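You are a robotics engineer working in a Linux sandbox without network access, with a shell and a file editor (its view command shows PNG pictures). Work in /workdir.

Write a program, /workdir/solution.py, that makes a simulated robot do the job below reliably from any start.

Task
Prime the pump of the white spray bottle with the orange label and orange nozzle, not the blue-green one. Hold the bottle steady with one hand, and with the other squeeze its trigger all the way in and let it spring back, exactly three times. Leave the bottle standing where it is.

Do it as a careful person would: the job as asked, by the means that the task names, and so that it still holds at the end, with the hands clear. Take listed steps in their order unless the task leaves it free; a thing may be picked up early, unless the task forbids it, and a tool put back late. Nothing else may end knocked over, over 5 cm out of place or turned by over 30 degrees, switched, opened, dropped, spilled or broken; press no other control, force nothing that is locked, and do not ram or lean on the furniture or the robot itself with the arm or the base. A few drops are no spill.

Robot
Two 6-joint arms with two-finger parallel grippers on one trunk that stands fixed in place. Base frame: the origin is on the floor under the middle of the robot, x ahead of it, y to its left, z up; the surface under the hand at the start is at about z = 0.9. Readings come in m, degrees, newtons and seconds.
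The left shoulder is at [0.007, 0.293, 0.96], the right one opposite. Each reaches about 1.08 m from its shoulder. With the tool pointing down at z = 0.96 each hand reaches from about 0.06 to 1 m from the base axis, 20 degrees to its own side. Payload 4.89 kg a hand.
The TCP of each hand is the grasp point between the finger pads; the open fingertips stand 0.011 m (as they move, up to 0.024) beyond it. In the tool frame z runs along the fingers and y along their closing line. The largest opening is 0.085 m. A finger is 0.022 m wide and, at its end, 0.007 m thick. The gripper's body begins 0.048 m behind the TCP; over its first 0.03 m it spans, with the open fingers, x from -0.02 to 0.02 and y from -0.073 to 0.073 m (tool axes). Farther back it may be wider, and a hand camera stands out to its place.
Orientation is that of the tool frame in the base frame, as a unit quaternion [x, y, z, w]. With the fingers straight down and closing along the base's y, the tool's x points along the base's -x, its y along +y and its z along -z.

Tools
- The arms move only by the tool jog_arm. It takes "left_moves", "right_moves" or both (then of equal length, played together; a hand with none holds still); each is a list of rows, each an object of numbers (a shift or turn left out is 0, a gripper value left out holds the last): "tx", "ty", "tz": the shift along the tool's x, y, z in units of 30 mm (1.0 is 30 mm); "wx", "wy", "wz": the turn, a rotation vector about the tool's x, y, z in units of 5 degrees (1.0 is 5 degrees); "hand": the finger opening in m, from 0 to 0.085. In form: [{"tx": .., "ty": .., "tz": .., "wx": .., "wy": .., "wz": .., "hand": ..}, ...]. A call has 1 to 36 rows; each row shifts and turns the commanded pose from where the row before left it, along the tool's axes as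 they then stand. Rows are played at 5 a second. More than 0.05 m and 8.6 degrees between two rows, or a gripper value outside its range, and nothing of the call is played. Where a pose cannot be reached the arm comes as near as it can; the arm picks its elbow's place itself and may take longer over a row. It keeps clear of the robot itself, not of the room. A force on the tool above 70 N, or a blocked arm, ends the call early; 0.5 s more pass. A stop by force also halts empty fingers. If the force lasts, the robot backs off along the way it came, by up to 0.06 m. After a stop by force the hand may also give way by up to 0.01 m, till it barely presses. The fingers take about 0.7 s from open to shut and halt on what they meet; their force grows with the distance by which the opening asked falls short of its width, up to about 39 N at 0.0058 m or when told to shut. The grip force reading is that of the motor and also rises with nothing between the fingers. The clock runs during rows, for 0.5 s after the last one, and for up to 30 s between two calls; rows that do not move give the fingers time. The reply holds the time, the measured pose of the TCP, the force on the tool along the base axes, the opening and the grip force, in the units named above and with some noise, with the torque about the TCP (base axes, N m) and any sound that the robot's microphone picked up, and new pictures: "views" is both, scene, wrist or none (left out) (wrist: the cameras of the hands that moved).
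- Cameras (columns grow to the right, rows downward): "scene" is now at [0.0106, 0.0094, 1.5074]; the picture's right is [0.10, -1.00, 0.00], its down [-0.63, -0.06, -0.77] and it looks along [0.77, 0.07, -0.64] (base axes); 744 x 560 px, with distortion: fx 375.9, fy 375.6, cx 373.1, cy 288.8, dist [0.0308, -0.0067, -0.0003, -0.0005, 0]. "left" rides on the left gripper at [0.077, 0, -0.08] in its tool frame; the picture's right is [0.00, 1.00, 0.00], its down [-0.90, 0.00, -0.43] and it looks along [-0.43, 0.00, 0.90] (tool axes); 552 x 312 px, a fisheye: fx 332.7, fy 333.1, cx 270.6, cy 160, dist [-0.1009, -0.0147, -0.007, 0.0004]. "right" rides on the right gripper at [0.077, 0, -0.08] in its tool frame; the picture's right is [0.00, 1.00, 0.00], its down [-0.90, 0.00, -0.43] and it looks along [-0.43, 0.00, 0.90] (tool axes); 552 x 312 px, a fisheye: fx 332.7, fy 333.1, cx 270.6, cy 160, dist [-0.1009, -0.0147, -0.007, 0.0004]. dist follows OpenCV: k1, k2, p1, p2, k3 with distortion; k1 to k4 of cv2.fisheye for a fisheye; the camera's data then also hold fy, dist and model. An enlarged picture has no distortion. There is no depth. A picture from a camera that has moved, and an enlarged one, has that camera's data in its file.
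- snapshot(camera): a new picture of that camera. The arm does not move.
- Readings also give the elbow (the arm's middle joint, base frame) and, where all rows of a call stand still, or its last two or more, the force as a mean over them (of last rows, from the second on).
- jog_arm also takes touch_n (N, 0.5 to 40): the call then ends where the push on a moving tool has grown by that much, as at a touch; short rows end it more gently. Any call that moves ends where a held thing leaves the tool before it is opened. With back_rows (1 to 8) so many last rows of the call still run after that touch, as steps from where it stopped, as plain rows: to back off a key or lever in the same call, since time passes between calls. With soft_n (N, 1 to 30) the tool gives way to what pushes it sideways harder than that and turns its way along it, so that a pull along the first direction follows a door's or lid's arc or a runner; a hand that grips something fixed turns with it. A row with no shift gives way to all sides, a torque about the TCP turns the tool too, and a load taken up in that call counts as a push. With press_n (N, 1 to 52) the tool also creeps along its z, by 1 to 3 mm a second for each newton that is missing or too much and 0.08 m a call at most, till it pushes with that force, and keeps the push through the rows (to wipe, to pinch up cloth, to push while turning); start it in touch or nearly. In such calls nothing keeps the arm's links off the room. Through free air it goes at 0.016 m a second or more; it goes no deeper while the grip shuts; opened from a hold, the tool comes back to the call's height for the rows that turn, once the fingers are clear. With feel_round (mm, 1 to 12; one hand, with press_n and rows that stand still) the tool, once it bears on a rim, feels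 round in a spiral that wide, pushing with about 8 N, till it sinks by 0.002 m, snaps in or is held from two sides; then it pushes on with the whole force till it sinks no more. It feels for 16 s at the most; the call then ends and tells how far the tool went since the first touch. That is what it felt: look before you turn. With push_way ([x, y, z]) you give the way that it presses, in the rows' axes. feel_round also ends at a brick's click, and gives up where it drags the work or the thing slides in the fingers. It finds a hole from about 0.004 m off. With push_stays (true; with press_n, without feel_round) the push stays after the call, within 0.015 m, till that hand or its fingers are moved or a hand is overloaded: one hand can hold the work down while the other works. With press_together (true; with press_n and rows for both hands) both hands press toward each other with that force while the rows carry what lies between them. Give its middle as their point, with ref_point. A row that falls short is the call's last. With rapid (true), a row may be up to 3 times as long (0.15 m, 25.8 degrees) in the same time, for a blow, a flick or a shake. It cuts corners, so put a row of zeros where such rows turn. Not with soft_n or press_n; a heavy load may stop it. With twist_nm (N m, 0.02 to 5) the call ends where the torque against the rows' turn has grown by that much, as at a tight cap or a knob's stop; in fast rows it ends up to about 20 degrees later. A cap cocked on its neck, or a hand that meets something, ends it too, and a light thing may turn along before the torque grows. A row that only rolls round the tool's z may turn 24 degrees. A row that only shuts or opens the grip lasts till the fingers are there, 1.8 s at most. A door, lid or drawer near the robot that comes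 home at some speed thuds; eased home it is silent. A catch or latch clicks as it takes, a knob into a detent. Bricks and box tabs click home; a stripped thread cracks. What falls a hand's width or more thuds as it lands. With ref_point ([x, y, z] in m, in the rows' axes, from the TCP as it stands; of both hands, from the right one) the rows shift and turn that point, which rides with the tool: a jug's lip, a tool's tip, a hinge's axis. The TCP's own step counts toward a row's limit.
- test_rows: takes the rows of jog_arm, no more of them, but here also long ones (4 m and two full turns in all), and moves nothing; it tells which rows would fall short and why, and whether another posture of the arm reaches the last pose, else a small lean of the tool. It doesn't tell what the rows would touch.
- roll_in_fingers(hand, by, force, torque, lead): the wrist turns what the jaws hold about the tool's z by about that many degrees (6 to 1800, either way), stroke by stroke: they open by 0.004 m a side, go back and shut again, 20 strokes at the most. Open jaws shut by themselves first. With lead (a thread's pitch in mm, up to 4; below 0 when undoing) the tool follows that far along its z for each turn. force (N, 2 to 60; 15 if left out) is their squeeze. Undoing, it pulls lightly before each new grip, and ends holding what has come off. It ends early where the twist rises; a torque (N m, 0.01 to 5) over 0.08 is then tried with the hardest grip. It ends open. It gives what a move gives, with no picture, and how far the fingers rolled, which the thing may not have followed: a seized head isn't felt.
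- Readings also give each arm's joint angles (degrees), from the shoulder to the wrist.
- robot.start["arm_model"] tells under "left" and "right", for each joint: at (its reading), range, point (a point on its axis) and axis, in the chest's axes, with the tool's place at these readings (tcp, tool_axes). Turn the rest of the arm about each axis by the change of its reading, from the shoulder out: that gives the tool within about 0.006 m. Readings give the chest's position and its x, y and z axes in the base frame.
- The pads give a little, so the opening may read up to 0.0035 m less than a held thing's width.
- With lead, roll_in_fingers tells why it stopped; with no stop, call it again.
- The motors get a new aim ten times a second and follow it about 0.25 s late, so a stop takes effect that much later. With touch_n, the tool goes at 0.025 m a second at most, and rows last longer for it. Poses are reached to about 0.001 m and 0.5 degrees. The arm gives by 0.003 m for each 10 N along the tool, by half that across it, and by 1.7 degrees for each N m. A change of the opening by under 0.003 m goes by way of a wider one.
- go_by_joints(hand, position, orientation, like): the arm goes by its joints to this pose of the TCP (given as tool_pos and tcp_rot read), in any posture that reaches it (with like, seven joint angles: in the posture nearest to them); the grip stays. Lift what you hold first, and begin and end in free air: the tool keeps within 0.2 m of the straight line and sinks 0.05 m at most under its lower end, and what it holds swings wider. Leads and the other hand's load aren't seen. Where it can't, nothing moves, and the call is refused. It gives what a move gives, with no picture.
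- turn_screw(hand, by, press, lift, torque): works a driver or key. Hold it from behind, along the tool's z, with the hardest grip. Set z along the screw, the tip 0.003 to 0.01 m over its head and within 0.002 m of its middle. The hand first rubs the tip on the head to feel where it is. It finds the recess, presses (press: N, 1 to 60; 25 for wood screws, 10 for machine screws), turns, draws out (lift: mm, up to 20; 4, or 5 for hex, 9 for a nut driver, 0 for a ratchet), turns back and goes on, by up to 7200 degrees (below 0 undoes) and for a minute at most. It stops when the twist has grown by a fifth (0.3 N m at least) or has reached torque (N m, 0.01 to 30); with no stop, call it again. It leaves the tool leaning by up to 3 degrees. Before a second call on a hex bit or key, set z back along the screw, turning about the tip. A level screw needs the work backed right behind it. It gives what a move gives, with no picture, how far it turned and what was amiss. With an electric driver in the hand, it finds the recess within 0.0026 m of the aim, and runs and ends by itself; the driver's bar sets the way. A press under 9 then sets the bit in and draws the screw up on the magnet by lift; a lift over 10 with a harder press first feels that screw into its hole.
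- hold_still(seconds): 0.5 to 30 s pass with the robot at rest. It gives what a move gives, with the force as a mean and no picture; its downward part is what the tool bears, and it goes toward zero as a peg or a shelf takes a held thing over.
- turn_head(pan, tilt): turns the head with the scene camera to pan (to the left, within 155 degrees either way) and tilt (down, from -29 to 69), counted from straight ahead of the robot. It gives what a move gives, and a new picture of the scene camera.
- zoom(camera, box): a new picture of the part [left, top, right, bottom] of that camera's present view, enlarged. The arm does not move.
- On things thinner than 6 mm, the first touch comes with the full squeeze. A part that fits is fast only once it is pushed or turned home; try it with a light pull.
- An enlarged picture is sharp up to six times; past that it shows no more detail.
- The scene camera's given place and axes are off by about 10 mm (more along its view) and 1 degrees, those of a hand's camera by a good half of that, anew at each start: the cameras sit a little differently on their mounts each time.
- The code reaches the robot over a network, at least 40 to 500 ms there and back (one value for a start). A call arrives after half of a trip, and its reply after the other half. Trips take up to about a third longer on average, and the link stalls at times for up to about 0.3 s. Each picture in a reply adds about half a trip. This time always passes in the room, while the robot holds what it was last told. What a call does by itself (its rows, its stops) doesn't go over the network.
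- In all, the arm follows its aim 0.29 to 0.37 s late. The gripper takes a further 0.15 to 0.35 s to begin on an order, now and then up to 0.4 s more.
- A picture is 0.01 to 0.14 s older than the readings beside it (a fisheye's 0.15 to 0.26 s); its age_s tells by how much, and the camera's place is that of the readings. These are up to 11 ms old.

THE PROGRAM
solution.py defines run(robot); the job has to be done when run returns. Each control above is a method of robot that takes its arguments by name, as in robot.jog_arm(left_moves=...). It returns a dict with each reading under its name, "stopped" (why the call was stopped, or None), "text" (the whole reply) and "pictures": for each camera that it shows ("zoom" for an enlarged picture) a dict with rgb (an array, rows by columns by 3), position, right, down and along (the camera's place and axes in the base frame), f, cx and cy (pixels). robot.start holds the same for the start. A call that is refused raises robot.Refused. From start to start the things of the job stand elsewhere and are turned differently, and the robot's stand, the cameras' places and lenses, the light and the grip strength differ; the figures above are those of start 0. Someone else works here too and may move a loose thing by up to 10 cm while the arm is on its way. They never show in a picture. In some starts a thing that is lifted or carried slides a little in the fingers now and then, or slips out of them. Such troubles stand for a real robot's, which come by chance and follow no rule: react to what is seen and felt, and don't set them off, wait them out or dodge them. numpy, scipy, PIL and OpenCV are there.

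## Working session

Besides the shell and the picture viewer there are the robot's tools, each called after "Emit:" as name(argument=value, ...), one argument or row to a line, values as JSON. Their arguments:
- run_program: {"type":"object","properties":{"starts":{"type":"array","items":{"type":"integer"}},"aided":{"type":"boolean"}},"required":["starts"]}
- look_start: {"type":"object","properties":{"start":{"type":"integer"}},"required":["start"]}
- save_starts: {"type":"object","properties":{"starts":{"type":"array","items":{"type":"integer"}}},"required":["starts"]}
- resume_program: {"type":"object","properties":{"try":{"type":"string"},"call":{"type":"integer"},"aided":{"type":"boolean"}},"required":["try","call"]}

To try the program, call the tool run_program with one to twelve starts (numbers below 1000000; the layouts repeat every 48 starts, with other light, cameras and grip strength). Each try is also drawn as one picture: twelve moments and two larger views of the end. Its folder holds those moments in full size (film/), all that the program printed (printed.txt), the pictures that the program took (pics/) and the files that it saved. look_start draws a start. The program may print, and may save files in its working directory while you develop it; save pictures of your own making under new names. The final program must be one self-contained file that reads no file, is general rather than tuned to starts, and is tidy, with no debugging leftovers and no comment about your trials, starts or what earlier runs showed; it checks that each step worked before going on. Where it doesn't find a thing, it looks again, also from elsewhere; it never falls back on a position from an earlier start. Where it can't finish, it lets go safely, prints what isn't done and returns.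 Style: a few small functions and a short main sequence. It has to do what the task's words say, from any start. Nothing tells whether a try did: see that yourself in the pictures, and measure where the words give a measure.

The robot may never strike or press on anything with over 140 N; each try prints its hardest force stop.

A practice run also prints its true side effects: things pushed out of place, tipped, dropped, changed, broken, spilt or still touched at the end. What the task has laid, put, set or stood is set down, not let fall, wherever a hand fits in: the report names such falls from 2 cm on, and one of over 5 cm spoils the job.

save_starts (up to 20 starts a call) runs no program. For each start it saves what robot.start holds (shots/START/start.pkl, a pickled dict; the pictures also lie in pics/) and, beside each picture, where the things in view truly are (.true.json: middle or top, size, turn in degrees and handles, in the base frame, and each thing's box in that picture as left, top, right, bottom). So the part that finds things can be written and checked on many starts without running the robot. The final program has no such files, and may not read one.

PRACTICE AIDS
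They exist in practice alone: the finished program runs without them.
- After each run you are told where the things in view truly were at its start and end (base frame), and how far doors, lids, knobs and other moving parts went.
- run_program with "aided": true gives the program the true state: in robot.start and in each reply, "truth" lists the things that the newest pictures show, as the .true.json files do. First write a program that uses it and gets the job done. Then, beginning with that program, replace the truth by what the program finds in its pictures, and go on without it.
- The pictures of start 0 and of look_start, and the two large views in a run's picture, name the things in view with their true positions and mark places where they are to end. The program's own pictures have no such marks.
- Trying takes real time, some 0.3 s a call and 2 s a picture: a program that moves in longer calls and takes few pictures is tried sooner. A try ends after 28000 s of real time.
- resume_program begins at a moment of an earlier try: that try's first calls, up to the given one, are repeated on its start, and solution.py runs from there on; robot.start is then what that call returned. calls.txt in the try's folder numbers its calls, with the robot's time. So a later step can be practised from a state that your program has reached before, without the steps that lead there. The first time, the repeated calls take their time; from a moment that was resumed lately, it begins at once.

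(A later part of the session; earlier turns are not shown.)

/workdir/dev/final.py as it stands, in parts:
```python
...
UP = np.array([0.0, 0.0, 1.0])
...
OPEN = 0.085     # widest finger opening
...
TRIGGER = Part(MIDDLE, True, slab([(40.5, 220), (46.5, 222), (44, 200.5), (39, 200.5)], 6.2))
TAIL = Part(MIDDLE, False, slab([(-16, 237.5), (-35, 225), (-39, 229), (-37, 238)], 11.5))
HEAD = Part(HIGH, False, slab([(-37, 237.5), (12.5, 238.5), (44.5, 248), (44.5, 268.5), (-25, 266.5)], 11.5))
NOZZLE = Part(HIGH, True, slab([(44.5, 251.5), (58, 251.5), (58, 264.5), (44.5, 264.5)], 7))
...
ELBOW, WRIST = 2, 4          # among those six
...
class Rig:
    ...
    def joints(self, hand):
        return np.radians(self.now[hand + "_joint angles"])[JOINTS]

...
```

```bash
cd /workdir && wc -l dev/final.py && awk 'length>120 {print FILENAME": "FNR": "length}' dev/final.py; sed -n 1,330p dev/final.py
```

```text
615 dev/final.py
dev/final.py: 317: 121
dev/final.py: 346: 128
dev/final.py: 353: 124
"""Prime the orange spray bottle: one hand holds its body, the other squeezes its trigger three times.

A bottle pose is [x, y, z, heading]: the foot of its neck's axis and the way its nozzle points.
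The bottle's own frame has x along the nozzle and z up. Lengths are in m and angles in radians unless noted.
"""
from collections import namedtuple
from contextlib import suppress
from functools import reduce
from itertools import product

import cv2
import numpy as np
from scipy.spatial.transform import Rotation

HANDS = ("left", "right")
STROKES = 3
ATTEMPTS = 5
UP = np.array([0.0, 0.0, 1.0])
BENCH = 0.9      # height of the work surface
CLUTTER = 0.094  # the arms stay this far above it, over the small things that stand on it
SHELVING = 1.0   # tall things may stand beyond this x
OPEN = 0.085     # widest finger opening
LOOKOUT = 0.2    # distance from which the hands look at the bottle


class Trouble(Exception):
    """A step did not work."""


# ---------------------------------------------------------------- the bottle

def slab(outline, half_width):
    return np.array([[x, y, z] for x, z in outline for y in (-half_width, half_width)]) / 1000


def drum(radius, low, high):
    angles = np.arange(16) * np.pi / 8
    return np.array([[radius * np.cos(a), radius * np.sin(a), z] for a in angles for z in (low, high)]) / 1000


# Its top as convex parts, drawn up in mm. A part's tier is the band of heights by which it hides others.
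Part = namedtuple("Part", "tier orange corners")
LOW, MIDDLE, HIGH = (0, 0.207), (0.207, 0.237), (0.237, 1)
NECK = Part(LOW, False, drum(13.8, 175, 207))
COLLAR = Part(MIDDLE, True, drum(16, 207, 225))
STEM = Part(MIDDLE, True, drum(10.7, 225, 237.5))
LEVER = Part(MIDDLE, True, slab([(32.5, 243), (39.5, 246), (46.5, 222), (40.5, 220)], 6.2))
TRIGGER = Part(MIDDLE, True, slab([(40.5, 220), (46.5, 222), (44, 200.5), (39, 200.5)], 6.2))
TAIL = Part(MIDDLE, False, slab([(-16, 237.5), (-35, 225), (-39, 229), (-37, 238)], 11.5))
HEAD = Part(HIGH, False, slab([(-37, 237.5), (12.5, 238.5), (44.5, 248), (44.5, 268.5), (-25, 266.5)], 11.5))
NOZZLE = Part(HIGH, True, slab([(44.5, 251.5), (58, 251.5), (58, 264.5), (44.5, 264.5)], 7))
PARTS = NECK, COLLAR, STEM, LEVER, TRIGGER, TAIL, HEAD, NOZZLE


def turn_z(angle):
    return Rotation.from_euler("z", angle).as_matrix()


def placed(points, bottle):
    """Points of the bottle's frame, in the base frame."""
    return points @ turn_z(bottle[3]).T + bottle[:3]


# ---------------------------------------------------------------- seeing

Estimate = namedtuple("Estimate", "bottle spread")  # a bottle pose and its covariance


def camera_axes(picture):
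    return np.array([picture["right"], picture["down"], picture["along"]])


def project(picture, points):
    """The pixels at which a picture shows points of the base frame."""
    local = (points - picture["position"]) @ camera_axes(picture).T
    flat = local[..., :2] / np.maximum(local[..., 2:], 1e-3)
    radius = np.linalg.norm(flat, axis=-1, keepdims=True) + 1e-9
    if picture.get("model") == "fisheye":
        bent = np.arctan(radius) * np.polyval([*picture["dist"][::-1], 1], np.arctan(radius) ** 2)
    else:
        bent = radius * np.polyval([*picture.get("dist", [])[1::-1], 1], radius ** 2)
    pixels = flat * bent / radius * [picture["f"], picture.get("fy", picture["f"])] + [picture["cx"], picture["cy"]]
    return np.where(radius < 1.8, pixels, -99).astype(np.float32)


def sample(picture, image, points):
    """The image's values at a two-dimensional array of points; zero outside it."""
    return cv2.remap(image, project(picture, points), None, cv2.INTER_LINEAR)


def blur(image, width):
    return cv2.GaussianBlur(image, (0, 0), width)


def find_mount(pictures, place, tool):
    """Where a hand's camera sits in the tool's frame, by the edges of the open pads' dark inner faces.

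    The pictures show them against different backgrounds; the last one was taken at this tool pose.
    """
    shade = np.mean([np.log(blur(picture["rgb"].mean(2, dtype=np.float32), 1) + 10) for picture in pictures], 0)
    edges = [([x, z], [np.sign(x), 0]) for x in (-0.011, 0.013) for z in np.linspace(-0.012, 0.005, 5)]
    edges += [([x, 0.011], [0, 1]) for x in np.linspace(-0.006, 0.006, 5)]
    rim = np.array([[x, y, z] for (x, z), _ in edges for y in (-0.0435, 0.0435)])
    outward = np.repeat([[x, 0, z] for _, (x, z) in edges], 2, axis=0)
    picture = pictures[-1]
    mount = (picture["position"] - place) @ tool
    for step in (0.0016, 0.0003):
        mounts = mount + step * np.array(list(product(range(-13, 14), repeat=3)))
        points = (rim - mounts[:, None]) @ tool.T + picture["position"]
        outside, inside = (sample(picture, shade, points + side * outward @ tool.T) for side in (0.0012, -0.0012))
        mount = mounts[np.tanh(2 * (outside - inside)).sum(1).argmax()]
    return mount


def orangeness(picture):
    """From 0 to 1 for each pixel, once the picture's commonest grey is made neutral."""
    colours = picture["rgb"].astype(np.float32) + 6
    tints = np.log(colours / colours[..., 1:2])[(colours.min(2) > 45) & (colours.max(2) < 255)][::7]
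    cast = np.zeros(3, np.float32)
    for reach in (0.3, 0.2, 0.1):
        cast = np.median(np.vstack([cast, tints[np.linalg.norm(tints - cast, axis=1) < reach]]), 0)
    red, green, blue = cv2.split(colours / np.exp(cast))
    return np.clip(((red - green) / (red + green) - 0.2 * (green - blue) / (green + blue) - 0.07) / 0.13, 0, 1)


def close_up(picture, middle):
    """An upright view without distortion of the 20 by 16 cm round a point, one pixel a mm."""
    distance = np.linalg.norm(middle - picture["position"])
    along = (middle - picture["position"]) / distance
    right = np.cross(along, UP) / np.linalg.norm(along[:2])
    down = np.cross(along, right)
    rows, columns = np.mgrid[-80:80, -100:100][..., None] / 1000
    points = middle + columns * right + rows * down
    orange = sample(picture, orangeness(picture), points)
    bright = np.clip(sample(picture, picture["rgb"], points).max(2) / 20 - 2, 0.1, 1)  # a dark finger may hide things
    return dict(position=picture["position"], right=right, down=down, along=along, f=1000 * distance, cx=100, cy=80,
                distance=distance, orange=orange, trust=np.maximum(orange, bright).astype(np.float32))


def render(view, bottle):
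    """How much of each pixel of a close-up the bottle's orange parts would cover."""
    x, _, z = (view["position"] - bottle[:3]) @ turn_z(bottle[3])

    def farness(part):
        return abs(z - np.clip(z, *part.tier)), abs(x - np.clip(x, min(part.corners[:, 0]), max(part.corners[:, 0])))

    canvas = np.zeros((4 * 160, 4 * 200), np.uint8)
    for part in sorted(PARTS, key=farness, reverse=True):
        outline = cv2.convexHull(np.int32(16 * (4 * project(view, placed(part.corners, bottle)) + 1.5)))
        cv2.fillConvexPoly(canvas, outline, 255 * part.orange, shift=4)
    return cv2.resize(canvas, (200, 160), interpolation=cv2.INTER_AREA) / np.float32(255)


def rough_fit(view, guess):
    """The best of all headings and of all shifts of up to 3 cm across the view."""
    fits = []
    for heading in np.radians(range(0, 360, 12)):
        model = render(view, np.r_[guess, heading])[30:-30, 30:-30]
        scores = cv2.matchTemplate(view["trust"] * (2 * view["orange"] - 1), model - 0.5 * blur(model, 4), cv2.TM_CCORR)
        _, score, _, (column, row) = cv2.minMaxLoc(scores)
        fits.append((score, *guess + ((column - 30) * view["right"] + (row - 30) * view["down"]) / 1000, heading))
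    return np.array(max(fits)[1:])


def fine_fit(view, bottle):
    """Refine a pose by least squares on the orange pixels."""
    def misfit(pose):
        return blur(view["trust"] * (render(view, pose) - view["orange"]), 1.2).ravel()

    steps = np.diag([0.0, 0.0, 0.0, 0.05])
    steps[:3, :3] = camera_axes(view) * [[0.0006], [0.0006], [0.015 * view["distance"]]]
    for _ in range(8):
        rates = np.array([misfit(bottle + step) - misfit(bottle - step) for step in steps]) / 2
        firmness = rates @ rates.T + 0.1 * np.eye(4)
        bottle = bottle - np.clip(np.linalg.solve(firmness, rates @ misfit(bottle)), -2, 2) @ steps
    return Estimate(bottle, 9 * steps.T @ np.linalg.inv(firmness) @ steps)


def sight(picture, guess, least_match):
    """The bottle near a guessed place; None if its orange parts don't match the picture that well."""
    view = close_up(picture, guess + 0.23 * UP)
    bottle, spread = fine_fit(view, rough_fit(view, guess))
    model = render(view, bottle)
    near = view["trust"] * (blur(model, 4) > 0.03)
    model, seen = blur(model, 1.5), blur(view["orange"], 1.5)
    common = (near * model * seen).sum()
    if common < 100 or common < least_match * np.sqrt((near * model ** 2).sum() * (near * seen ** 2).sum()):
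        return None
    depth_error = np.r_[0.1 * view["distance"] ** 2 * view["along"], 0]  # blur shrinks far things
    camera_error = np.diag([picture["doubt"] * view["distance"]] * 3 + [0.02])
    return Estimate(bottle, spread + np.outer(depth_error, depth_error) + camera_error ** 2)


def search(picture):
    """The bottle anywhere in a picture from above, or None: try where there is orange with none above and below."""
    orange = orangeness(picture)
    grid = np.dstack(np.meshgrid(np.arange(0.3, 1.3, 0.004), np.arange(-0.8, 0.8, 0.004), BENCH))
    collar, neck, head = (blur(sample(picture, orange, grid + z * UP), 1.2) for z in (0.208, 0.18, 0.255))
    score = collar - neck - head
    peaks = (score == cv2.dilate(score, np.ones((15, 15)))) & (score > 0.25)
    spots = grid[peaks][np.argsort(-score[peaks])[:4]]
    return next(filter(None, (sight(picture, spot, 0.92) for spot in spots)), None)


def surprise(known, seen):
    """From the known pose to the seen one, with the heading the short way round."""
    change = seen.bottle - known.bottle
    return np.r_[change[:3], (change[3] + np.pi) % (2 * np.pi) - np.pi]


def agree(known, seen):
    leeway = known.spread + 3 * seen.spread + np.diag([0.002, 0.002, 0.002, 0.08]) ** 2
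    return surprise(known, seen) @ np.linalg.solve(leeway, surprise(known, seen)) < 16


def fuse(known, seen):
    gain = known.spread @ np.linalg.inv(known.spread + seen.spread)
    return Estimate(known.bottle + gain @ surprise(known, seen), known.spread - gain @ known.spread)


# ---------------------------------------------------------------- planning

# A hand comes in along its bearing (counted from the nozzle), sloping down by pitch and with the finger on the
# trigger raised by roll (all in degrees); it stops a little short of the middle of what it grips.
Grasp = namedtuple("Grasp", "hand job bearing pitch roll height short camera_up penalty")
BEARINGS = {"hold": np.r_[0:360:4], "squeeze": np.r_[54:133:3, 228:307:3]}
STYLES = {
    "hold": [(0, 0, 0.154, 0.004, True, 0),         # level, at the waist
             (0, 0, 0.149, 0.004, True, 0),         # more room for the other hand
             (-5, 0, 0.158, 0.009, True, 2),        # a longer reach
             (28, 0, 0.135, 0.007, False, 8)],      # the longest reach
    "squeeze": [(20, 0, 0.202, 0.004, False, 0),    # on the trigger's lower half, opposite the collar
                (16, 9, 0.199, 0.004, False, 1.5),  # ducks under the tail of the head
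                (0, 0, 0.202, 0.004, True, 0),      # with the wrist the other way up
                (10, 0, 0.202, 0.004, True, 0)],
}
JOINTS = [0, 1, 3, 4, 5, 6]  # the third of the seven readings is fixed
ELBOW, WRIST = 2, 4          # among those six


class Arm:
    """Kinematics of one arm, for many postures at once."""

    def __init__(self, start, hand):
        model, chest = start["arm_model"][hand], np.array(start["chest axes"])
        self.home, self.limits = np.radians(model["at"])[JOINTS], np.radians(model["range"])[JOINTS].T
        self.points = np.array(model["point"])[JOINTS] @ chest + start["chest position"]
        self.axes = np.array(model["axis"])[JOINTS] @ chest
        self.tcp = np.array(model["tcp"]) @ chest + start["chest position"]
        self.tool = (np.array(model["tool_axes"]) @ chest).T

    def forward(self, joints):
        """The tool's place and axes, and a point and the axis of each joint."""
        turn, shift, points, axes = np.tile(np.eye(3), (len(joints), 1, 1)), 0, [], []
        for point, axis, angle in zip(self.points, self.axes, (joints - self.home).T):
            points.append(turn @ point + shift)
            axes.append(turn @ axis)
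            turn = turn @ Rotation.from_rotvec(np.outer(angle, axis)).as_matrix()
            shift = points[-1] - turn @ point
        return turn @ self.tcp + shift, turn @ self.tool, np.stack(points, 1), np.stack(axes, 1)

    def inverse(self, places, tools, joints):
        """Joint angles for these tool poses, starting from `joints`, and which of them get there."""
        for _ in range(40):
            place, tool, points, axes = self.forward(joints)
            twist = Rotation.from_matrix(tools @ tool.transpose(0, 2, 1)).as_rotvec()
            miss = np.hstack([places - place, 0.3 * twist])
            rates = np.concatenate([np.cross(axes, place[:, None] - points), 0.3 * axes], 2)
            step = np.linalg.solve(rates @ rates.transpose(0, 2, 1) + 1e-4 * np.eye(6), rates @ miss[..., None])[..., 0]
            joints = np.clip(joints + step / np.maximum(1, 3 * abs(step).max(1, keepdims=True)), *self.limits)
        return joints, np.linalg.norm(miss, axis=1) < 0.001

    def balls(self, joints, gaps):
        """Balls [x, y, z, radius] that cover the gripper at these openings and the arm up to the elbow."""
        place, tool, points, _ = self.forward(joints)
        chain = [points[:, 2], points[:, 3], points[:, 4], points[:, 5] - 0.1 * tool[:, :, 2]]
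        links = [a + (b - a) * t for a, b in zip(chain, chain[1:]) for t in np.arange(-0.3, 1, 0.2)]  # caps overhang
        grip = np.vstack([gripper_balls(gap) for gap in gaps])
        centres = np.hstack([grip[:, :3] @ tool.transpose(0, 2, 1) + place[:, None], np.stack(links, 1)])
        radii = np.r_[grip[:, 3], [0.042] * len(links)]
        return np.dstack([centres, np.tile(radii, (len(joints), 1))])


def gripper_balls(gap):
    """Balls that cover the pads, their links, the camera and the body, in the tool's frame."""
    half, out = gap / 2, 0.2 * (OPEN - gap)  # the fingers move out as they close
    links = [((half + 0.007, out + 0.005), (half + 0.007, out - 0.02), 0.004),
             ((half + 0.008, out - 0.032), (0.013, -0.07), 0.013),
             ((half + 0.024, out - 0.038), (0.062, out - 0.085), 0.007),
             ((0.004, -0.055), (0.035, -0.085), 0.009)]
    fingers = [[up * x, side * y, z, 0.009] for a, b, x in links for y, z in np.linspace(a, b, 4)
               for up, side in product((1, -1), repeat=2)]
    camera_and_plug = [(0.077, -0.089, 0.016), (0.081, -0.099, 0.016), (-0.044, -0.088, 0.014), (-0.044, -0.105, 0.014)]
    fittings = [[x, y, z, radius] for x, z, radius in camera_and_plug for y in (-0.007, 0.007)]
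    body = [[0.05, 0, -0.107, 0.01]] + [[0, 0, z, 0.04] for z in np.arange(-0.12, -0.29, -0.027)]
    return np.array(fingers + fittings + body)


def clearance(some, others):
    """The narrowest gap between two sets of balls. They overstate the links by a few mm."""
    a, b = some[..., :, None, :], others[..., None, :, :]
    return (np.linalg.norm(a[..., :3] - b[..., :3], axis=-1) - a[..., 3] - b[..., 3]).min((-1, -2))


def grasp_pose(grasp, bottle, back=0.0):
    """The TCP's place and axes for a grasp, or `back` before it; at the lookout, high enough to see the head."""
    bearing, pitch, roll = np.radians([grasp.bearing, grasp.pitch, grasp.roll])
    level = np.array([np.cos(bearing), np.sin(bearing), 0])
    across = np.cross(level, UP) * (1 if grasp.camera_up else -1)
    along = level * np.cos(pitch) - UP * np.sin(pitch)
    place = grasp.height * UP - (grasp.short + back) * level
    if grasp.job == "hold":
        place[2] += back * max(0, np.sin(pitch))
    else:  # centred between the back of the collar and the trigger when it is fully in
        forward = across * np.sign(across[0])
        place += forward * (0.0195 * forward[0] - 0.008) + level * 0.019 * level[0]
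        across = np.sign(across[0]) * np.sin(roll) * (UP * np.cos(pitch) + level * np.sin(pitch)) + np.cos(roll) * across
    if back >= LOOKOUT:
        place[2] = 0.26
    return placed(place, bottle), turn_z(bottle[3]) @ np.column_stack([np.cross(across, along), across, along])


def postures(arm, grasps, bottle, back=0.0, margin=1.0):
    """Joint angles for grasps, and which of them keep elbow and wrist well bent.

    The wrist hangs from the forearm with the camera up, and stands on it with the camera down.
    """
    places, tools = map(np.array, zip(*(grasp_pose(grasp, bottle, back) for grasp in grasps)))
    seeds = np.radians([[15, 35, 70, 10, -60, 0] if grasp.camera_up else [15, 45, 70, 180, 60, 0] for grasp in grasps])
    joints, reached = arm.inverse(places, tools, seeds)
```

```bash
cd /workdir && sed -n 330,620p dev/final.py
```

```text
    joints, reached = arm.inverse(places, tools, seeds)
    bends = np.degrees(joints * np.sign(seeds))
    return joints, reached & (bends[:, ELBOW] > 10 * margin) & (bends[:, WRIST] > 17 * margin)


def options(arm, hand, job, bottle):
    """The grasps that this arm can make for a job, cheapest first, with their balls and what they cost."""
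    grasps = [Grasp(hand, job, bearing, *style) for bearing, style in product(BEARINGS[job], STYLES[job])
              if np.cos(np.radians(bearing) + bottle[3]) > -0.2]
    joints, sound = postures(arm, grasps, bottle)
    for back in (LOOKOUT / 2, LOOKOUT):
        sound &= postures(arm, grasps, bottle, back)[1]
    bearing = np.radians([grasp.bearing for grasp in grasps])
    if job == "hold":
        gaps, untouched, slant = [0.055], [TAIL, HEAD, NOZZLE, TRIGGER], np.sin(bearing) / 0.6
    else:
        gaps, untouched, slant = [OPEN, 0.06], [TAIL, HEAD, NOZZLE], np.cos(bearing) / np.where(np.cos(bearing) > 0, 0.14, 0.28)
    balls = arm.balls(joints, gaps)
    height = np.where(balls[..., 0] > 0.5, balls[..., 2] - balls[..., 3], np.inf).min(1) - bottle[2]
    depth = (balls[..., 0] + balls[..., 3]).max(1)
    corners = placed(np.vstack([part.corners for part in untouched]), bottle)
    room = clearance(balls, np.pad(corners, ((0, 0), (0, 1))))
    sound &= (height > CLUTTER - 0.006) & (depth < max(SHELVING, bottle[0] + 0.08)) & (room > -0.004)
    cost = [grasp.penalty for grasp in grasps] + slant ** 2 + (0.4 / joints[:, ELBOW]) ** 2 + (0.35 / joints[:, WRIST]) ** 2
    cost += np.maximum(0, [depth - SHELVING, CLUTTER - height, 0.006 - room]).T @ [60, 500, 500]
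    return [(grasps[i], balls[i], cost[i]) for i in np.argsort(cost) if sound[i]]


def make_plan(arms, bottle):
    """The cheapest pair of grasps (hold, squeeze) that leaves room between the two hands, if there is one."""
    best, plan = np.inf, None
    for holder, squeezer in (HANDS, HANDS[::-1]):
        holds = options(arms[holder], holder, "hold", bottle)
        squeezes = options(arms[squeezer], squeezer, "squeeze", bottle)
        for (hold, hold_balls, hold_cost), (squeeze, balls, cost) in product(holds, squeezes):
            if hold_cost + cost < best:
                room = clearance(hold_balls, balls)
                total = hold_cost + cost + (max(0, 0.02 - room) / 0.008) ** 2 + 1500 * max(0, 0.008 - room)
                if room > -0.002 and total < best:
                    best, plan = total, (hold, squeeze)
    return plan


# ---------------------------------------------------------------- moving

class Rig:
    """The robot, its latest readings and how far the job has come."""

    def __init__(self, robot):
        self.robot, self.now = robot, dict(robot.start)
        self.arms = {hand: Arm(robot.start, hand) for hand in HANDS}
        self.mounts = {}  # where each hand's camera sits
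        self.trails = {}  # for each hand near the bottle, the poses that it came by
        self.strokes = 0

    def do(self, control, may_stop=False, **arguments):
        try:
            reply = getattr(self.robot, control)(**arguments)
        except self.robot.Refused as refusal:
            raise Trouble(f"{control} was refused ({refusal})") from None
        self.now.update(reply)
        if reply.get("stopped") and not may_stop:
            raise Trouble(f"{control} was stopped ({reply['stopped']})")
        return reply

    def pose(self, hand):
        return np.array(self.now[hand + "_tool_pos"]), Rotation.from_quat(self.now[hand + "_tcp_rot"]).as_matrix()

    def joints(self, hand):
        return np.radians(self.now[hand + "_joint angles"])[JOINTS]

    def camera_up(self, hand):
        return self.joints(hand)[WRIST] < 0

    def gap(self, hand):
        return self.now[hand + "_finger_gap"]

    def holds_bottle(self, hand):
        return 0.03 < self.gap(hand) < 0.07 and self.now[hand + "_grasp_force"] > 8

    def look(self, camera):
        """A new picture, with the angle by which its camera may be off."""
        picture = dict(self.do("snapshot", camera=camera)["pictures"][camera], doubt=0.025)
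        if camera in self.mounts:
            place, tool = self.pose(camera)
            picture.update(position=place + tool @ self.mounts[camera], doubt=0.008)
        return picture


def follow(rig, hand, poses, **guard):
    """Take the TCP through closely spaced poses, and check that it arrives."""
    rows = []
    for (here, axes), (there, new_axes) in zip([rig.pose(hand)] + poses, poses):
        turn = Rotation.from_matrix(axes.T @ new_axes).as_rotvec(degrees=True)
        row = np.r_[(there - here) @ axes / 0.03, turn / 5]
        rows.append(dict(zip(("tx", "ty", "tz", "wx", "wy", "wz"), row.tolist())))
    for first in range(0, len(rows), 36):
        rig.do("jog_arm", **{hand + "_moves": rows[first:first + 36]}, **guard)
    if np.linalg.norm(rig.pose(hand)[0] - poses[-1][0]) > 0.01:
        raise Trouble(f"the {hand} hand did not reach its place")


def glide(rig, hand, place, tool, step=0.02, **guard):
    """Move the TCP in a straight line."""
    here, axes = rig.pose(hand)
    turn = Rotation.from_matrix(axes.T @ tool).as_rotvec()
    shares = np.linspace(0, 1, 2 + int(max(np.linalg.norm(place - here) / step, np.linalg.norm(turn) / 0.08)))[1:]
    poses = [(here + (place - here) * share, axes @ Rotation.from_rotvec(turn * share).as_matrix()) for share in shares]
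    follow(rig, hand, poses, **guard)


def swing(rig, hand, joints):
    """Move the arm evenly by its joints, to a posture with the wrist the same way up."""
    steps = 2 + int(abs(joints - rig.joints(hand)) @ [1.0, 1.0, 0.8, 0.45, 0.45, 0.35] / 0.042)
    places, tools, _, _ = rig.arms[hand].forward(np.linspace(rig.joints(hand), joints, steps)[1:])
    follow(rig, hand, list(zip(places, tools)))


def parking(rig, hand, camera_up):
    """Place, axes and joint angles high up and to the side, where the hand's camera overlooks the bench."""
    side = 1 if hand == "left" else -1
    place = np.array([0.5, 0.28 * side, 1.33])
    tool = Rotation.from_euler("ZYZ", [-15 * side, 90, 180] if camera_up else [-40 * side, 150, 0], degrees=True)
    seed = np.radians([[0, 0, 90, 0, -60, 0] if camera_up else [0, 0, 90, 120, 80, 0]])
    return place, tool, rig.arms[hand].inverse(place[None], tool.as_matrix()[None], seed)[0][0]


def park(rig, hand, camera_up):
    """Bring the hand to its parking place, and there turn its wrist over if need be."""
    swing(rig, hand, parking(rig, hand, rig.camera_up(hand))[2])
    if rig.camera_up(hand) != camera_up:
        place, tool, joints = parking(rig, hand, camera_up)
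        rig.do("go_by_joints", hand=hand, position=place.tolist(), orientation=tool.as_quat().tolist(),
               like=np.insert(np.degrees(joints), 2, 0).tolist())
    if rig.camera_up(hand) != camera_up:
        raise Trouble(f"the {hand} wrist did not turn over")


def go_to_lookout(rig, grasp, bottle):
    if rig.camera_up(grasp.hand) != grasp.camera_up:
        park(rig, grasp.hand, grasp.camera_up)
    swing(rig, grasp.hand, postures(rig.arms[grasp.hand], [grasp], bottle, LOOKOUT)[0][0])


def set_fingers(rig, hand, gaps):
    """Take the fingers through these openings and let them settle; tells whether a click was heard."""
    clicked = False
    for openings in (gaps, gaps[-1:]):  # a pad that slips ends the call early
        reply = rig.do("jog_arm", may_stop=True, **{hand + "_moves": [{"hand": gap} for gap in openings] + [{}] * 4})
        clicked |= "click" in str(reply.get("heard"))
        if not reply.get("stopped"):
            break
    return clicked


def open_fingers(rig, hand):
    if rig.gap(hand) < OPEN - 0.003:
        set_fingers(rig, hand, [min(OPEN, rig.gap(hand) + step) for step in (0.005, 0.012, 0.022, OPEN)])
    if rig.gap(hand) < OPEN - 0.008:
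        raise Trouble(f"the {hand} hand did not open")


def advance(rig, grasp, bottle, back):
    """Bring a hand to `back` before its grasp, and note the way; the last stretch ends at any touch."""
    rig.trails.setdefault(grasp.hand, []).append(rig.pose(grasp.hand))
    glide(rig, grasp.hand, *grasp_pose(grasp, bottle, back), **({} if back else {"touch_n": 5}))


def withdraw(rig):
    """Open the hands and take them out the way they came, the last one first."""
    while rig.trails:
        hand, trail = rig.trails.popitem()
        open_fingers(rig, hand)
        for pose in reversed(trail):
            glide(rig, hand, *pose, step=0.012)


# ---------------------------------------------------------------- the job

def get_ready(rig):
    """Lift the hands straight up over all that stands on the bench, park them, and calibrate their cameras."""
    for hand in HANDS:
        place, tool = rig.pose(hand)
        glide(rig, hand, np.r_[place[:2], 1.3], tool, step=0.04)
    for hand in HANDS:
        park(rig, hand, False)
        rig.mounts[hand] = find_mount([rig.robot.start["pictures"][hand], rig.look(hand)], *rig.pose(hand))


def survey(rig):
    """Find the bottle with all three cameras; if none sees it, look again with the wrists and the head turned."""
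    for camera_up, pan in ((False, None), (True, 25), (False, -25)):
        for hand in HANDS:
            park(rig, hand, camera_up)
        if pan:
            rig.do("turn_head", pan=pan, tilt=35)
        sightings = list(filter(None, (search(rig.look(camera)) for camera in (*HANDS, "scene"))))
        if sightings:
            agreeing = max(([other for other in sightings if agree(one, other)] for one in sightings), key=len)
            x, y, _, heading = agreeing[0].bottle
            return reduce(fuse, agreeing, Estimate(np.array([x, y, BENCH, heading]), np.diag([1, 1, 0.005, 3]) ** 2))
    raise Trouble("the bottle with the orange nozzle was not found")


def look_again(rig, known, hands, may_turn=0.02):
    """Refine the estimate by these hands' cameras, which must all see the bottle about where it was."""
    known = Estimate(known.bottle, known.spread + np.diag([0.004, 0.004, 0.001, may_turn]) ** 2)
    sightings = [sight(rig.look(hand), known.bottle[:3], 0.85) for hand in hands]
    if not all(seen and agree(known, seen) for seen in sightings):
        raise Trouble("the bottle does not stand as it was seen before")
    return reduce(fuse, sightings, known)


def line_up(rig):
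    """Choose the two grasps and bring the hands to their lookouts; choose anew if a closer look calls for it."""
    known = survey(rig)
    for _ in range(3):
        nearest = known.bottle - [0.008, 0, 0, 0]  # a bottle that seems just out of reach may not be
        plan = make_plan(rig.arms, known.bottle) or make_plan(rig.arms, nearest)
        if not plan:
            break
        for grasp in plan:
            go_to_lookout(rig, grasp, known.bottle)
        known = look_again(rig, known, HANDS)
        if all(postures(rig.arms[grasp.hand], [grasp], known.bottle, margin=0.6)[1][0] for grasp in plan):
            return *plan, known
        for grasp in plan:
            park(rig, grasp.hand, grasp.camera_up)
    raise Trouble("the two hands cannot both reach the bottle")


def take_hold(rig, hold, watcher, known):
    """Close one hand round the bottle's waist, looking on the way whether it still stands there."""
    for back in (0.15, 0.1):
        advance(rig, hold, known.bottle, back)
        known = look_again(rig, known, HANDS)
    advance(rig, hold, known.bottle, 0)
    look_again(rig, known, [watcher])
    set_fingers(rig, hold.hand, [0.07, 0.06, 0.05, 0.04, 0.0])
    if not rig.holds_bottle(hold.hand):
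        raise Trouble("the hand did not get hold of the bottle")
    return known


def pump(rig, squeeze, holder, known):
    """Put the fingers round collar and trigger, and make the strokes that are due; a full one ends in a click."""
    advance(rig, squeeze, known.bottle, 0.08)
    known = look_again(rig, known, [squeeze.hand], may_turn=0.08)
    advance(rig, squeeze, known.bottle, 0)
    while rig.strokes < STROKES:
        if not rig.holds_bottle(holder):
            raise Trouble("the bottle is no longer held")
        if not set_fingers(rig, squeeze.hand, [0.07, 0.063, 0.056, 0.049, 0.042, 0.03]):
            raise Trouble("the trigger did not go all the way in")
        rig.strokes += 1
        open_fingers(rig, squeeze.hand)
    return known


def prime(rig):
    """Hold and pump; where a step fails, let go and begin again from finding the bottle."""
    for attempt in range(1, ATTEMPTS + 1):
        try:
            hold, squeeze, known = line_up(rig)
            known = take_hold(rig, hold, squeeze.hand, known)
            return pump(rig, squeeze, hold.hand, known)
        except Trouble as trouble:
            if attempt == ATTEMPTS or rig.strokes == STROKES:
                raise
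            print(f"Beginning again: {trouble}.")
            withdraw(rig)


def run(robot):
    rig = Rig(robot)
    try:
        get_ready(rig)
        known = prime(rig)
        withdraw(rig)
        look_again(rig, known, HANDS, may_turn=0.15)
        print(f"Done: {STROKES} full strokes, and the bottle stands in its place.")
    except Trouble as trouble:
        while rig.trails:
            with suppress(Trouble):
                withdraw(rig)
        print(f"Not finished: {trouble}. {rig.strokes} of the {STROKES} strokes were made.")
```

```bash
cd /workdir && python - <<'EOF'
p='dev/final.py'
s=open(p).read()
old='''        gaps, untouched, slant = [OPEN, 0.06], [TAIL, HEAD, NOZZLE], np.cos(bearing) / np.where(np.cos(bearing) > 0, 0.14, 0.28)
'''
new='''        gaps, untouched = [OPEN, 0.06], [TAIL, HEAD, NOZZLE]
        slant = np.cos(bearing) / np.where(np.cos(bearing) > 0, 0.14, 0.28)
'''
assert old in s
s=s.replace(old,new)
old='''        gaps, untouched, slant = [0.055], [TAIL, HEAD, NOZZLE, TRIGGER], np.sin(bearing) / 0.6
'''
new='''        gaps, untouched = [0.055], [TAIL, HEAD, NOZZLE, TRIGGER]
        slant = np.sin(bearing) / 0.6
'''
assert old in s
s=s.replace(old,new)
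old='''    cost = [grasp.penalty for grasp in grasps] + slant ** 2 + (0.4 / joints[:, ELBOW]) ** 2 + (0.35 / joints[:, WRIST]) ** 2
'''
new='''    straightness = (0.4 / joints[:, ELBOW]) ** 2 + (0.35 / joints[:, WRIST]) ** 2
    cost = [grasp.penalty for grasp in grasps] + slant ** 2 + straightness
'''
assert old in s
s=s.replace(old,new)
old='''        across = np.sign(across[0]) * np.sin(roll) * (UP * np.cos(pitch) + level * np.sin(pitch)) + np.cos(roll) * across
'''
new='''        upward = UP * np.cos(pitch) + level * np.sin(pitch)
        across = np.cos(roll) * across + np.sign(across[0]) * np.sin(roll) * upward
'''
assert old in s
s=s.replace(old,new)
open(p,'w').write(s)
EOF
awk 'length>120 {print FILENAME": "FNR": "length}' dev/final.py; cp dev/final.py solution.py; python -m pyflakes solution.py; python -c "import solution"; ls
```

```text
dev
pics
runs
shots
solution.py
start0
python3.13: No module named pyflakes
```

Emit:
run_program(
  starts=[48,54,62],
)

```text
start 48: the program ran to its end; ended at 126 s after 47 calls; force stops 0; side effects: none; picture: runs/015_start48/film.png
truly, at the start (base frame, m): degreasing spray middle [0.682, -0.053, 1.035], turned 179.0 degrees; jar lid middle [0.705, -0.21, 0.979], turned -90.0 degrees; ink pad middle [0.735, 0.25, 0.908], turned -90.0 degrees; sample jar middle [0.705, -0.21, 0.941], turned -90.0 degrees; print button middle [0.81, 0.04, 0.976], slid to -0.0 (shut 0.0, open 0.002); cardboard box middle [0.705, -0.385, 0.944], turned -95.0 degrees; label printer middle [0.842, 0.07, 0.937], turned -90.0 degrees; lot card middle [0.685, 0.43, 0.9], turned -88.0 degrees; printer lid middle [0.89, 0.07, 0.98], turned to -0.0 degrees (shut 0.0, open 105.0); label roll middle [0.892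, 0.07, 0.937], turned 180.0 degrees; rubber stamp middle [0.845, 0.4, 0.939], turned -90.0 degrees; cable tie middle [0.645, -0.553, 0.902], turned -90.0 degrees; cable tie middle [0.666, -0.553, 0.902], turned -87.0 degrees
truly, at the end (base frame, m): degreasing spray middle [0.682, -0.052, 1.035], turned -177.0 degrees; degreasing spray trigger middle [0.719, -0.05, 1.125], turned to -0.0 degrees (shut 0.0, open 20.0); print button middle [0.81, 0.04, 0.976], slid to -0.0 (shut 0.0, open 0.002); printer lid middle [0.89, 0.07, 0.98], turned to -0.0 degrees (shut 0.0, open 105.0); ink pad middle [0.735, 0.25, 0.908], turned -90.0 degrees; label printer middle [0.842, 0.07, 0.937], turned -90.0 degrees; jar lid middle [0.705, -0.21, 0.979], turned -90.0 degrees; label roll middle [0.892, 0.07, 0.937], turned 180.0 degrees; sample jar middle [0.705, -0.21, 0.941], turned -90.0 degrees; rubber stamp middle [0.845, 0.4, 0.939], turned -90.0 degrees; label roll middle [0.922, -0.06, 0.929], turned 180.0 degrees; lot card middle [0.685, 0.43, 0.9], turned -88.0 degrees; safety goggles middle [1.045, 0.23, 0.937], turned -90.0 degrees; cardboard box middle [0.705, -0.385, 0.944], turned -95.0 degrees
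truly, parts that move: print button slides from 0 (shut) to 2 (open) mm: -0 at the start, -0 to -0 on the way, -0 at the end; printer lid turns from 0 (shut) to 105 (open) degrees: -0 at the start, -0 to -0 on the way, -0 at the end; degreasing spray trigger turns from 0 (shut) to 20 (open) degrees: -0 at the start, -0 to 20 on the way, -0 at the end; right workbench drawer slides from 0 (shut) to 415 (open) mm: 0 at the start, 0 to 0 on the way, 0 at the end
Done: 3 full strokes, and the bottle stands in its place.

start 54: the program ran to its end; ended at 213 s after 82 calls; force stops 0; side effects: none; picture: runs/015_start54/film.png
truly, at the start (base frame, m): degreasing spray middle [0.851, -0.023, 1.035], turned -58.0 degrees; degreasing spray trigger middle [0.831, 0.008, 1.125], turned to -0.0 degrees (shut 0.0, open 20.0); jar lid middle [0.805, -0.16, 0.979], turned -90.0 degrees; sample jar middle [0.805, -0.16, 0.941], turned -90.0 degrees; cardboard box middle [0.805, -0.335, 0.944], turned -95.0 degrees; cable tie middle [0.745, -0.503, 0.902], turned -90.0 degrees
truly, at the end (base frame, m): degreasing spray middle [0.85, -0.022, 1.035], turned -58.0 degrees; degreasing spray trigger middle [0.831, 0.009, 1.125], turned to -0.0 degrees (shut 0.0, open 20.0); print button middle [0.853, 0.09, 0.976], slid to -0.0 (shut 0.0, open 0.002); jar lid middle [0.805, -0.16, 0.979], turned -90.0 degrees; printer lid middle [0.933, 0.12, 0.98], turned to -0.0 degrees (shut 0.0, open 105.0); label printer middle [0.885, 0.12, 0.937], turned -90.0 degrees; sample jar middle [0.805, -0.16, 0.941], turned -90.0 degrees; ink pad middle [0.835, 0.3, 0.908], turned -90.0 degrees; cardboard box middle [0.805, -0.335, 0.944], turned -95.0 degrees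; label roll middle [0.965, -0.01, 0.929], turned 180.0 degrees; lot card middle [0.785, 0.48, 0.9], turned -88.0 degrees; rubber stamp middle [0.945, 0.45, 0.939], turned -90.0 degrees; right workbench drawer middle [0.853, -0.179, 0.778], slid to 0.0 (shut 0.0, open 0.415); safety goggles middle [1.145, 0.28, 0.937], turned -90.0 degrees
truly, parts that move: degreasing spray trigger turns from 0 (shut) to 20 (open) degrees: -0 at the start, -0 to 20 on the way, -0 at the end; print button slides from 0 (shut) to 2 (open) mm: -0 at the start, -0 to -0 on the way, -0 at the end; printer lid turns from 0 (shut) to 105 (open) degrees: -0 at the start, -0 to -0 on the way, -0 at the end; right workbench drawer slides from 0 (shut) to 415 (open) mm: 0 at the start, 0 to 0 on the way, 0 at the end; middle left fixings cabinet drawer slides from 0 (shut) to 125 (open) mm: 0 at the start, 0 to 0 on the way, 0 at the end; top left fixings cabinet drawer slides from 0 (shut) to 125 (open) mm: 0 at the start, 0 to 0 on the way, 0 at the end
Beginning again: the right hand did not open.
Done: 3 full strokes, and the bottle stands in its place.

start 62: the program ran to its end; ended at 110 s after 46 calls; force stops 0; side effects: none; picture: runs/015_start62/film.png
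truly, at the start (base frame, m): degreasing spray middle [0.829, -0.018, 1.035], turned -150.0 degrees; degreasing spray trigger middle [0.861, 0.0, 1.125], turned to -0.0 degrees (shut 0.0, open 20.0); ink pad middle [0.835, 0.3, 0.908], turned -90.0 degrees; jar lid middle [0.805, -0.16, 0.979], turned -90.0 degrees; print button middle [0.853, 0.09, 0.976], slid to -0.0 (shut 0.0, open 0.002); lot card middle [0.785, 0.48, 0.9], turned -88.0 degrees; cardboard box middle [0.805, -0.335, 0.944], turned -95.0 degrees; label printer middle [0.885, 0.12, 0.937], turned -90.0 degrees; sample jar middle [0.805, -0.16, 0.941], turned -90.0 degrees; printer lid middle [0.933, 0.12, 0.98], turned to -0.0 degrees (shut 0.0, open 105.0); cable tie middle [0.745, -0.503, 0.902], turned -90.0 degrees; cable tie middle [0.766, -0.503, 0.902], turned -87.0 degrees; cable tie middle [0.787, -0.503, 0.902], turned -84.0 degrees
truly, at the end (base frame, m): degreasing spray middle [0.829, -0.017, 1.035], turned -147.0 degrees; degreasing spray trigger middle [0.86, 0.003, 1.125], turned to -0.0 degrees (shut 0.0, open 20.0); jar lid middle [0.805, -0.16, 0.979], turned -90.0 degrees; print button middle [0.853, 0.09, 0.976], slid to -0.0 (shut 0.0, open 0.002); sample jar middle [0.805, -0.16, 0.941], turned -90.0 degrees; printer lid middle [0.933, 0.12, 0.98], turned to -0.0 degrees (shut 0.0, open 105.0); label printer middle [0.885, 0.12, 0.937], turned -90.0 degrees; ink pad middle [0.835, 0.3, 0.908], turned -90.0 degrees; label roll middle [0.935, 0.12, 0.937], turned 180.0 degrees; cardboard box middle [0.805, -0.335, 0.944], turned -95.0 degrees; label roll middle [0.965, -0.01, 0.929], turned 180.0 degrees; lot card middle [0.785, 0.48, 0.9], turned -88.0 degrees; rubber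 stamp middle [0.945, 0.45, 0.939], turned -90.0 degrees; right workbench drawer middle [0.853, -0.179, 0.778], slid to 0.0 (shut 0.0, open 0.415); safety goggles middle [1.145, 0.28, 0.937], turned -90.0 degrees
truly, parts that move: degreasing spray trigger turns from 0 (shut) to 20 (open) degrees: -0 at the start, -0 to 20 on the way, -0 at the end; print button slides from 0 (shut) to 2 (open) mm: -0 at the start, -0 to -0 on the way, -0 at the end; printer lid turns from 0 (shut) to 105 (open) degrees: -0 at the start, -0 to -0 on the way, -0 at the end; right workbench drawer slides from 0 (shut) to 415 (open) mm: 0 at the start, 0 to 0 on the way, 0 at the end; middle left fixings cabinet drawer slides from 0 (shut) to 125 (open) mm: 0 at the start, 0 to 0 on the way, 0 at the end; top left fixings cabinet drawer slides from 0 (shut) to 125 (open) mm: 0 at the start, 0 to 0 on the way, 0 at the end
Done: 3 full strokes, and the bottle stands in its place.
```

```bash
cd /workdir && ls runs/015_start54 runs/015_start54/pics | head -80; cut -c1-330 runs/015_start54/calls.txt
```

```text
runs/015_start54:
calls.txt
film
film.png
pics
printed.txt
solution.py

runs/015_start54/pics:
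000_left.json
000_left.png
000_right.json
000_right.png
000_scene.json
000_scene.png
006_left.json
006_left.png
010_right.json
010_right.png
013_left.json
013_left.png
014_right.json
014_right.png
015_scene.json
015_scene.png
025_left.json
025_left.png
026_right.json
026_right.png
029_left.json
029_left.png
030_right.json
030_right.png
032_left.json
032_left.png
033_right.json
033_right.png
036_right.json
036_right.png
040_right.json
040_right.png
065_left.json
065_left.png
066_right.json
066_right.png
067_scene.json
067_scene.png
076_left.json
076_left.png
077_right.json
077_right.png
079_left.json
079_left.png
080_right.json
080_right.png
083_left.json
083_left.png
084_right.json
084_right.png
086_right.json
086_right.png
090_right.json
090_right.png
102_left.json
102_left.png
103_right.json
103_right.png
1 1.3 s jog_arm
2 2.8 s jog_arm
3 10.7 s jog_arm
4 13.8 s jog_arm
5 13.9 s snapshot
6 22.2 s jog_arm
7 23.9 s jog_arm
8 24.1 s snapshot
9 25.6 s jog_arm
10 26.5 s jog_arm
11 26.6 s snapshot
12 27.0 s snapshot
13 27.4 s snapshot
14 29.6 s jog_arm
15 33.0 s go_by_joints
16 40.9 s jog_arm
17 43.8 s jog_arm
18 51.8 s jog_arm
19 56.7 s jog_arm
20 56.8 s snapshot
21 57.1 s snapshot
22 59.3 s jog_arm
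23 59.5 s snapshot
24 59.8 s snapshot
25 61.3 s jog_arm
26 61.4 s snapshot
27 61.8 s snapshot
28 66.7 s jog_arm
29 66.9 s snapshot
30 70.8 s jog_arm
31 72.9 s jog_arm
32 73.0 s snapshot
33 77.1 s jog_arm
34 81.3 s jog_arm
35 85.4 s jog_arm
36 89.7 s jog_arm
37 92.2 s jog_arm
38 95.2 s jog_arm
39 97.3 s jog_arm
40 100.3 s jog_arm
41 103.7 s jog_arm
42 106.2 s jog_arm
43 107.7 s jog_arm
44 110.4 s jog_arm
45 118.3 s jog_arm
46 121.2 s jog_arm
47 124.5 s go_by_joints
48 132.5 s jog_arm
49 137.2 s jog_arm
50 137.3 s snapshot
51 137.8 s snapshot
52 138.1 s snapshot
53 140.1 s jog_arm
54 143.5 s go_by_joints
55 151.4 s jog_arm
56 154.9 s jog_arm
57 162.9 s jog_arm
58 167.6 s jog_arm
59 167.7 s snapshot
60 168.1 s snapshot
61 170.2 s jog_arm
62 170.3 s snapshot
63 170.7 s snapshot
64 172.2 s jog_arm
65 172.3 s snapshot
66 172.6 s snapshot
67 177.6 s jog_arm
68 177.7 s snapshot
69 181.8 s jog_arm
70 183.9 s jog_arm
71 184.0 s snapshot
72 188.1 s jog_arm
73 192.3 s jog_arm
74 196.3 s jog_arm
75 198.4 s jog_arm
76 201.5 s jog_arm
77 205.0 s jog_arm
78 207.6 s jog_arm
79 209.3 s jog_arm
80 211.9 s jog_arm
81 212.1 s snapshot
82 212.5 s snapshot
```

View /workdir/runs/015_start54/film.png

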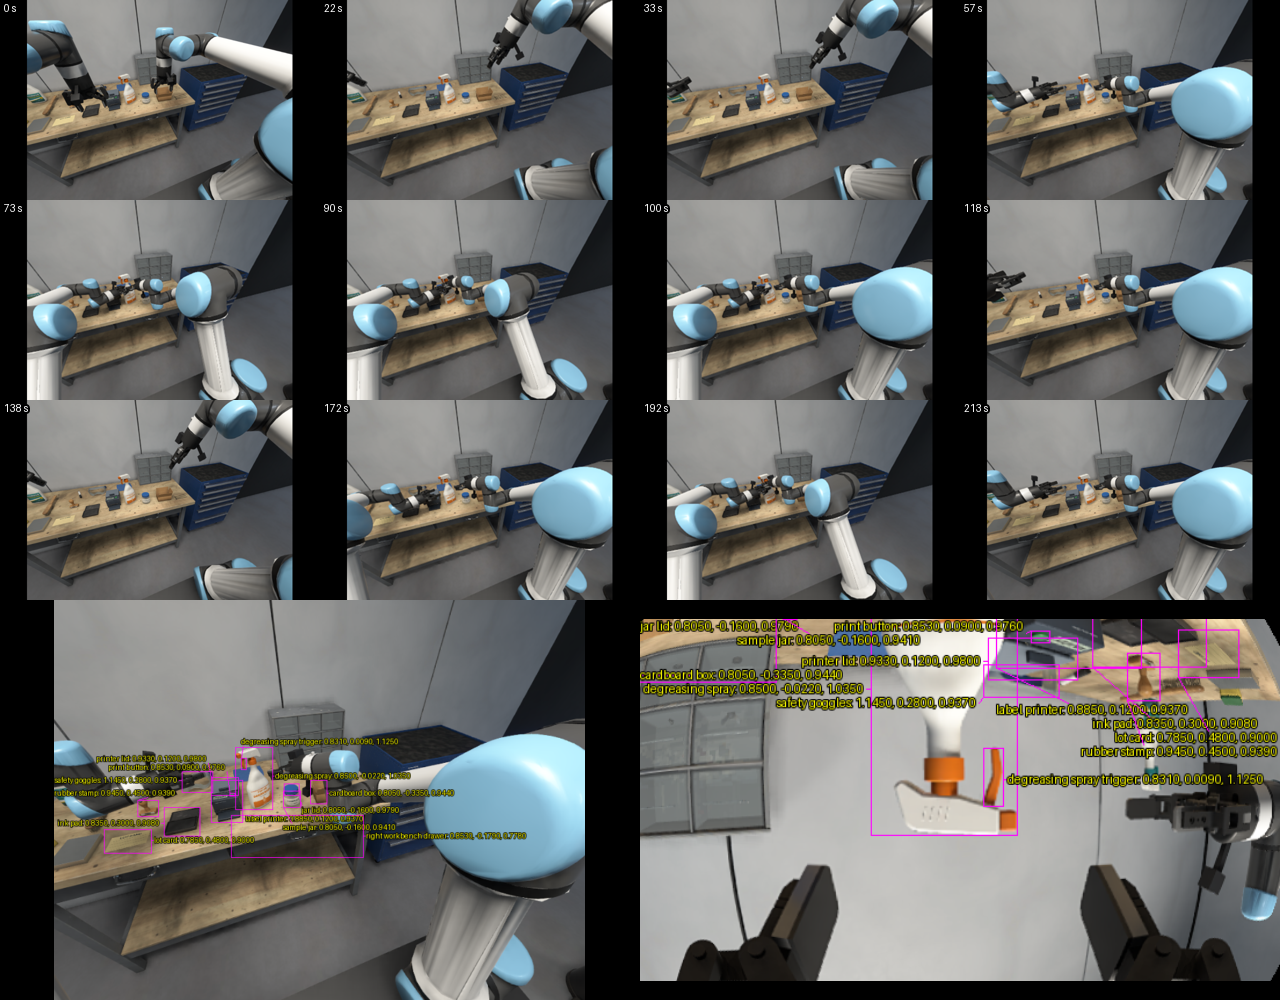

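```bash
cd /workdir && cat > solution.py <<'EOF'
def run(robot):
    def show(r):
        print({k: r.get(k) for k in ("time_s", "stopped", "heard", "right_finger_gap", "right_grasp_force", "left_finger_gap", "left_grasp_force", "right_wrist_force", "left_wrist_force")})
    show(robot.start)
    gap = robot.start["right_finger_gap"]
    for i in range(3):
        r = robot.jog_arm(right_moves=[{"hand": min(0.085, gap + s)} for s in (0.005, 0.012, 0.022, 0.085)] + [{}] * 4)
        show(r)
        if i == 0: print(r["text"])
        gap = r["right_finger_gap"]
EOF
```

```text
(no output)
```

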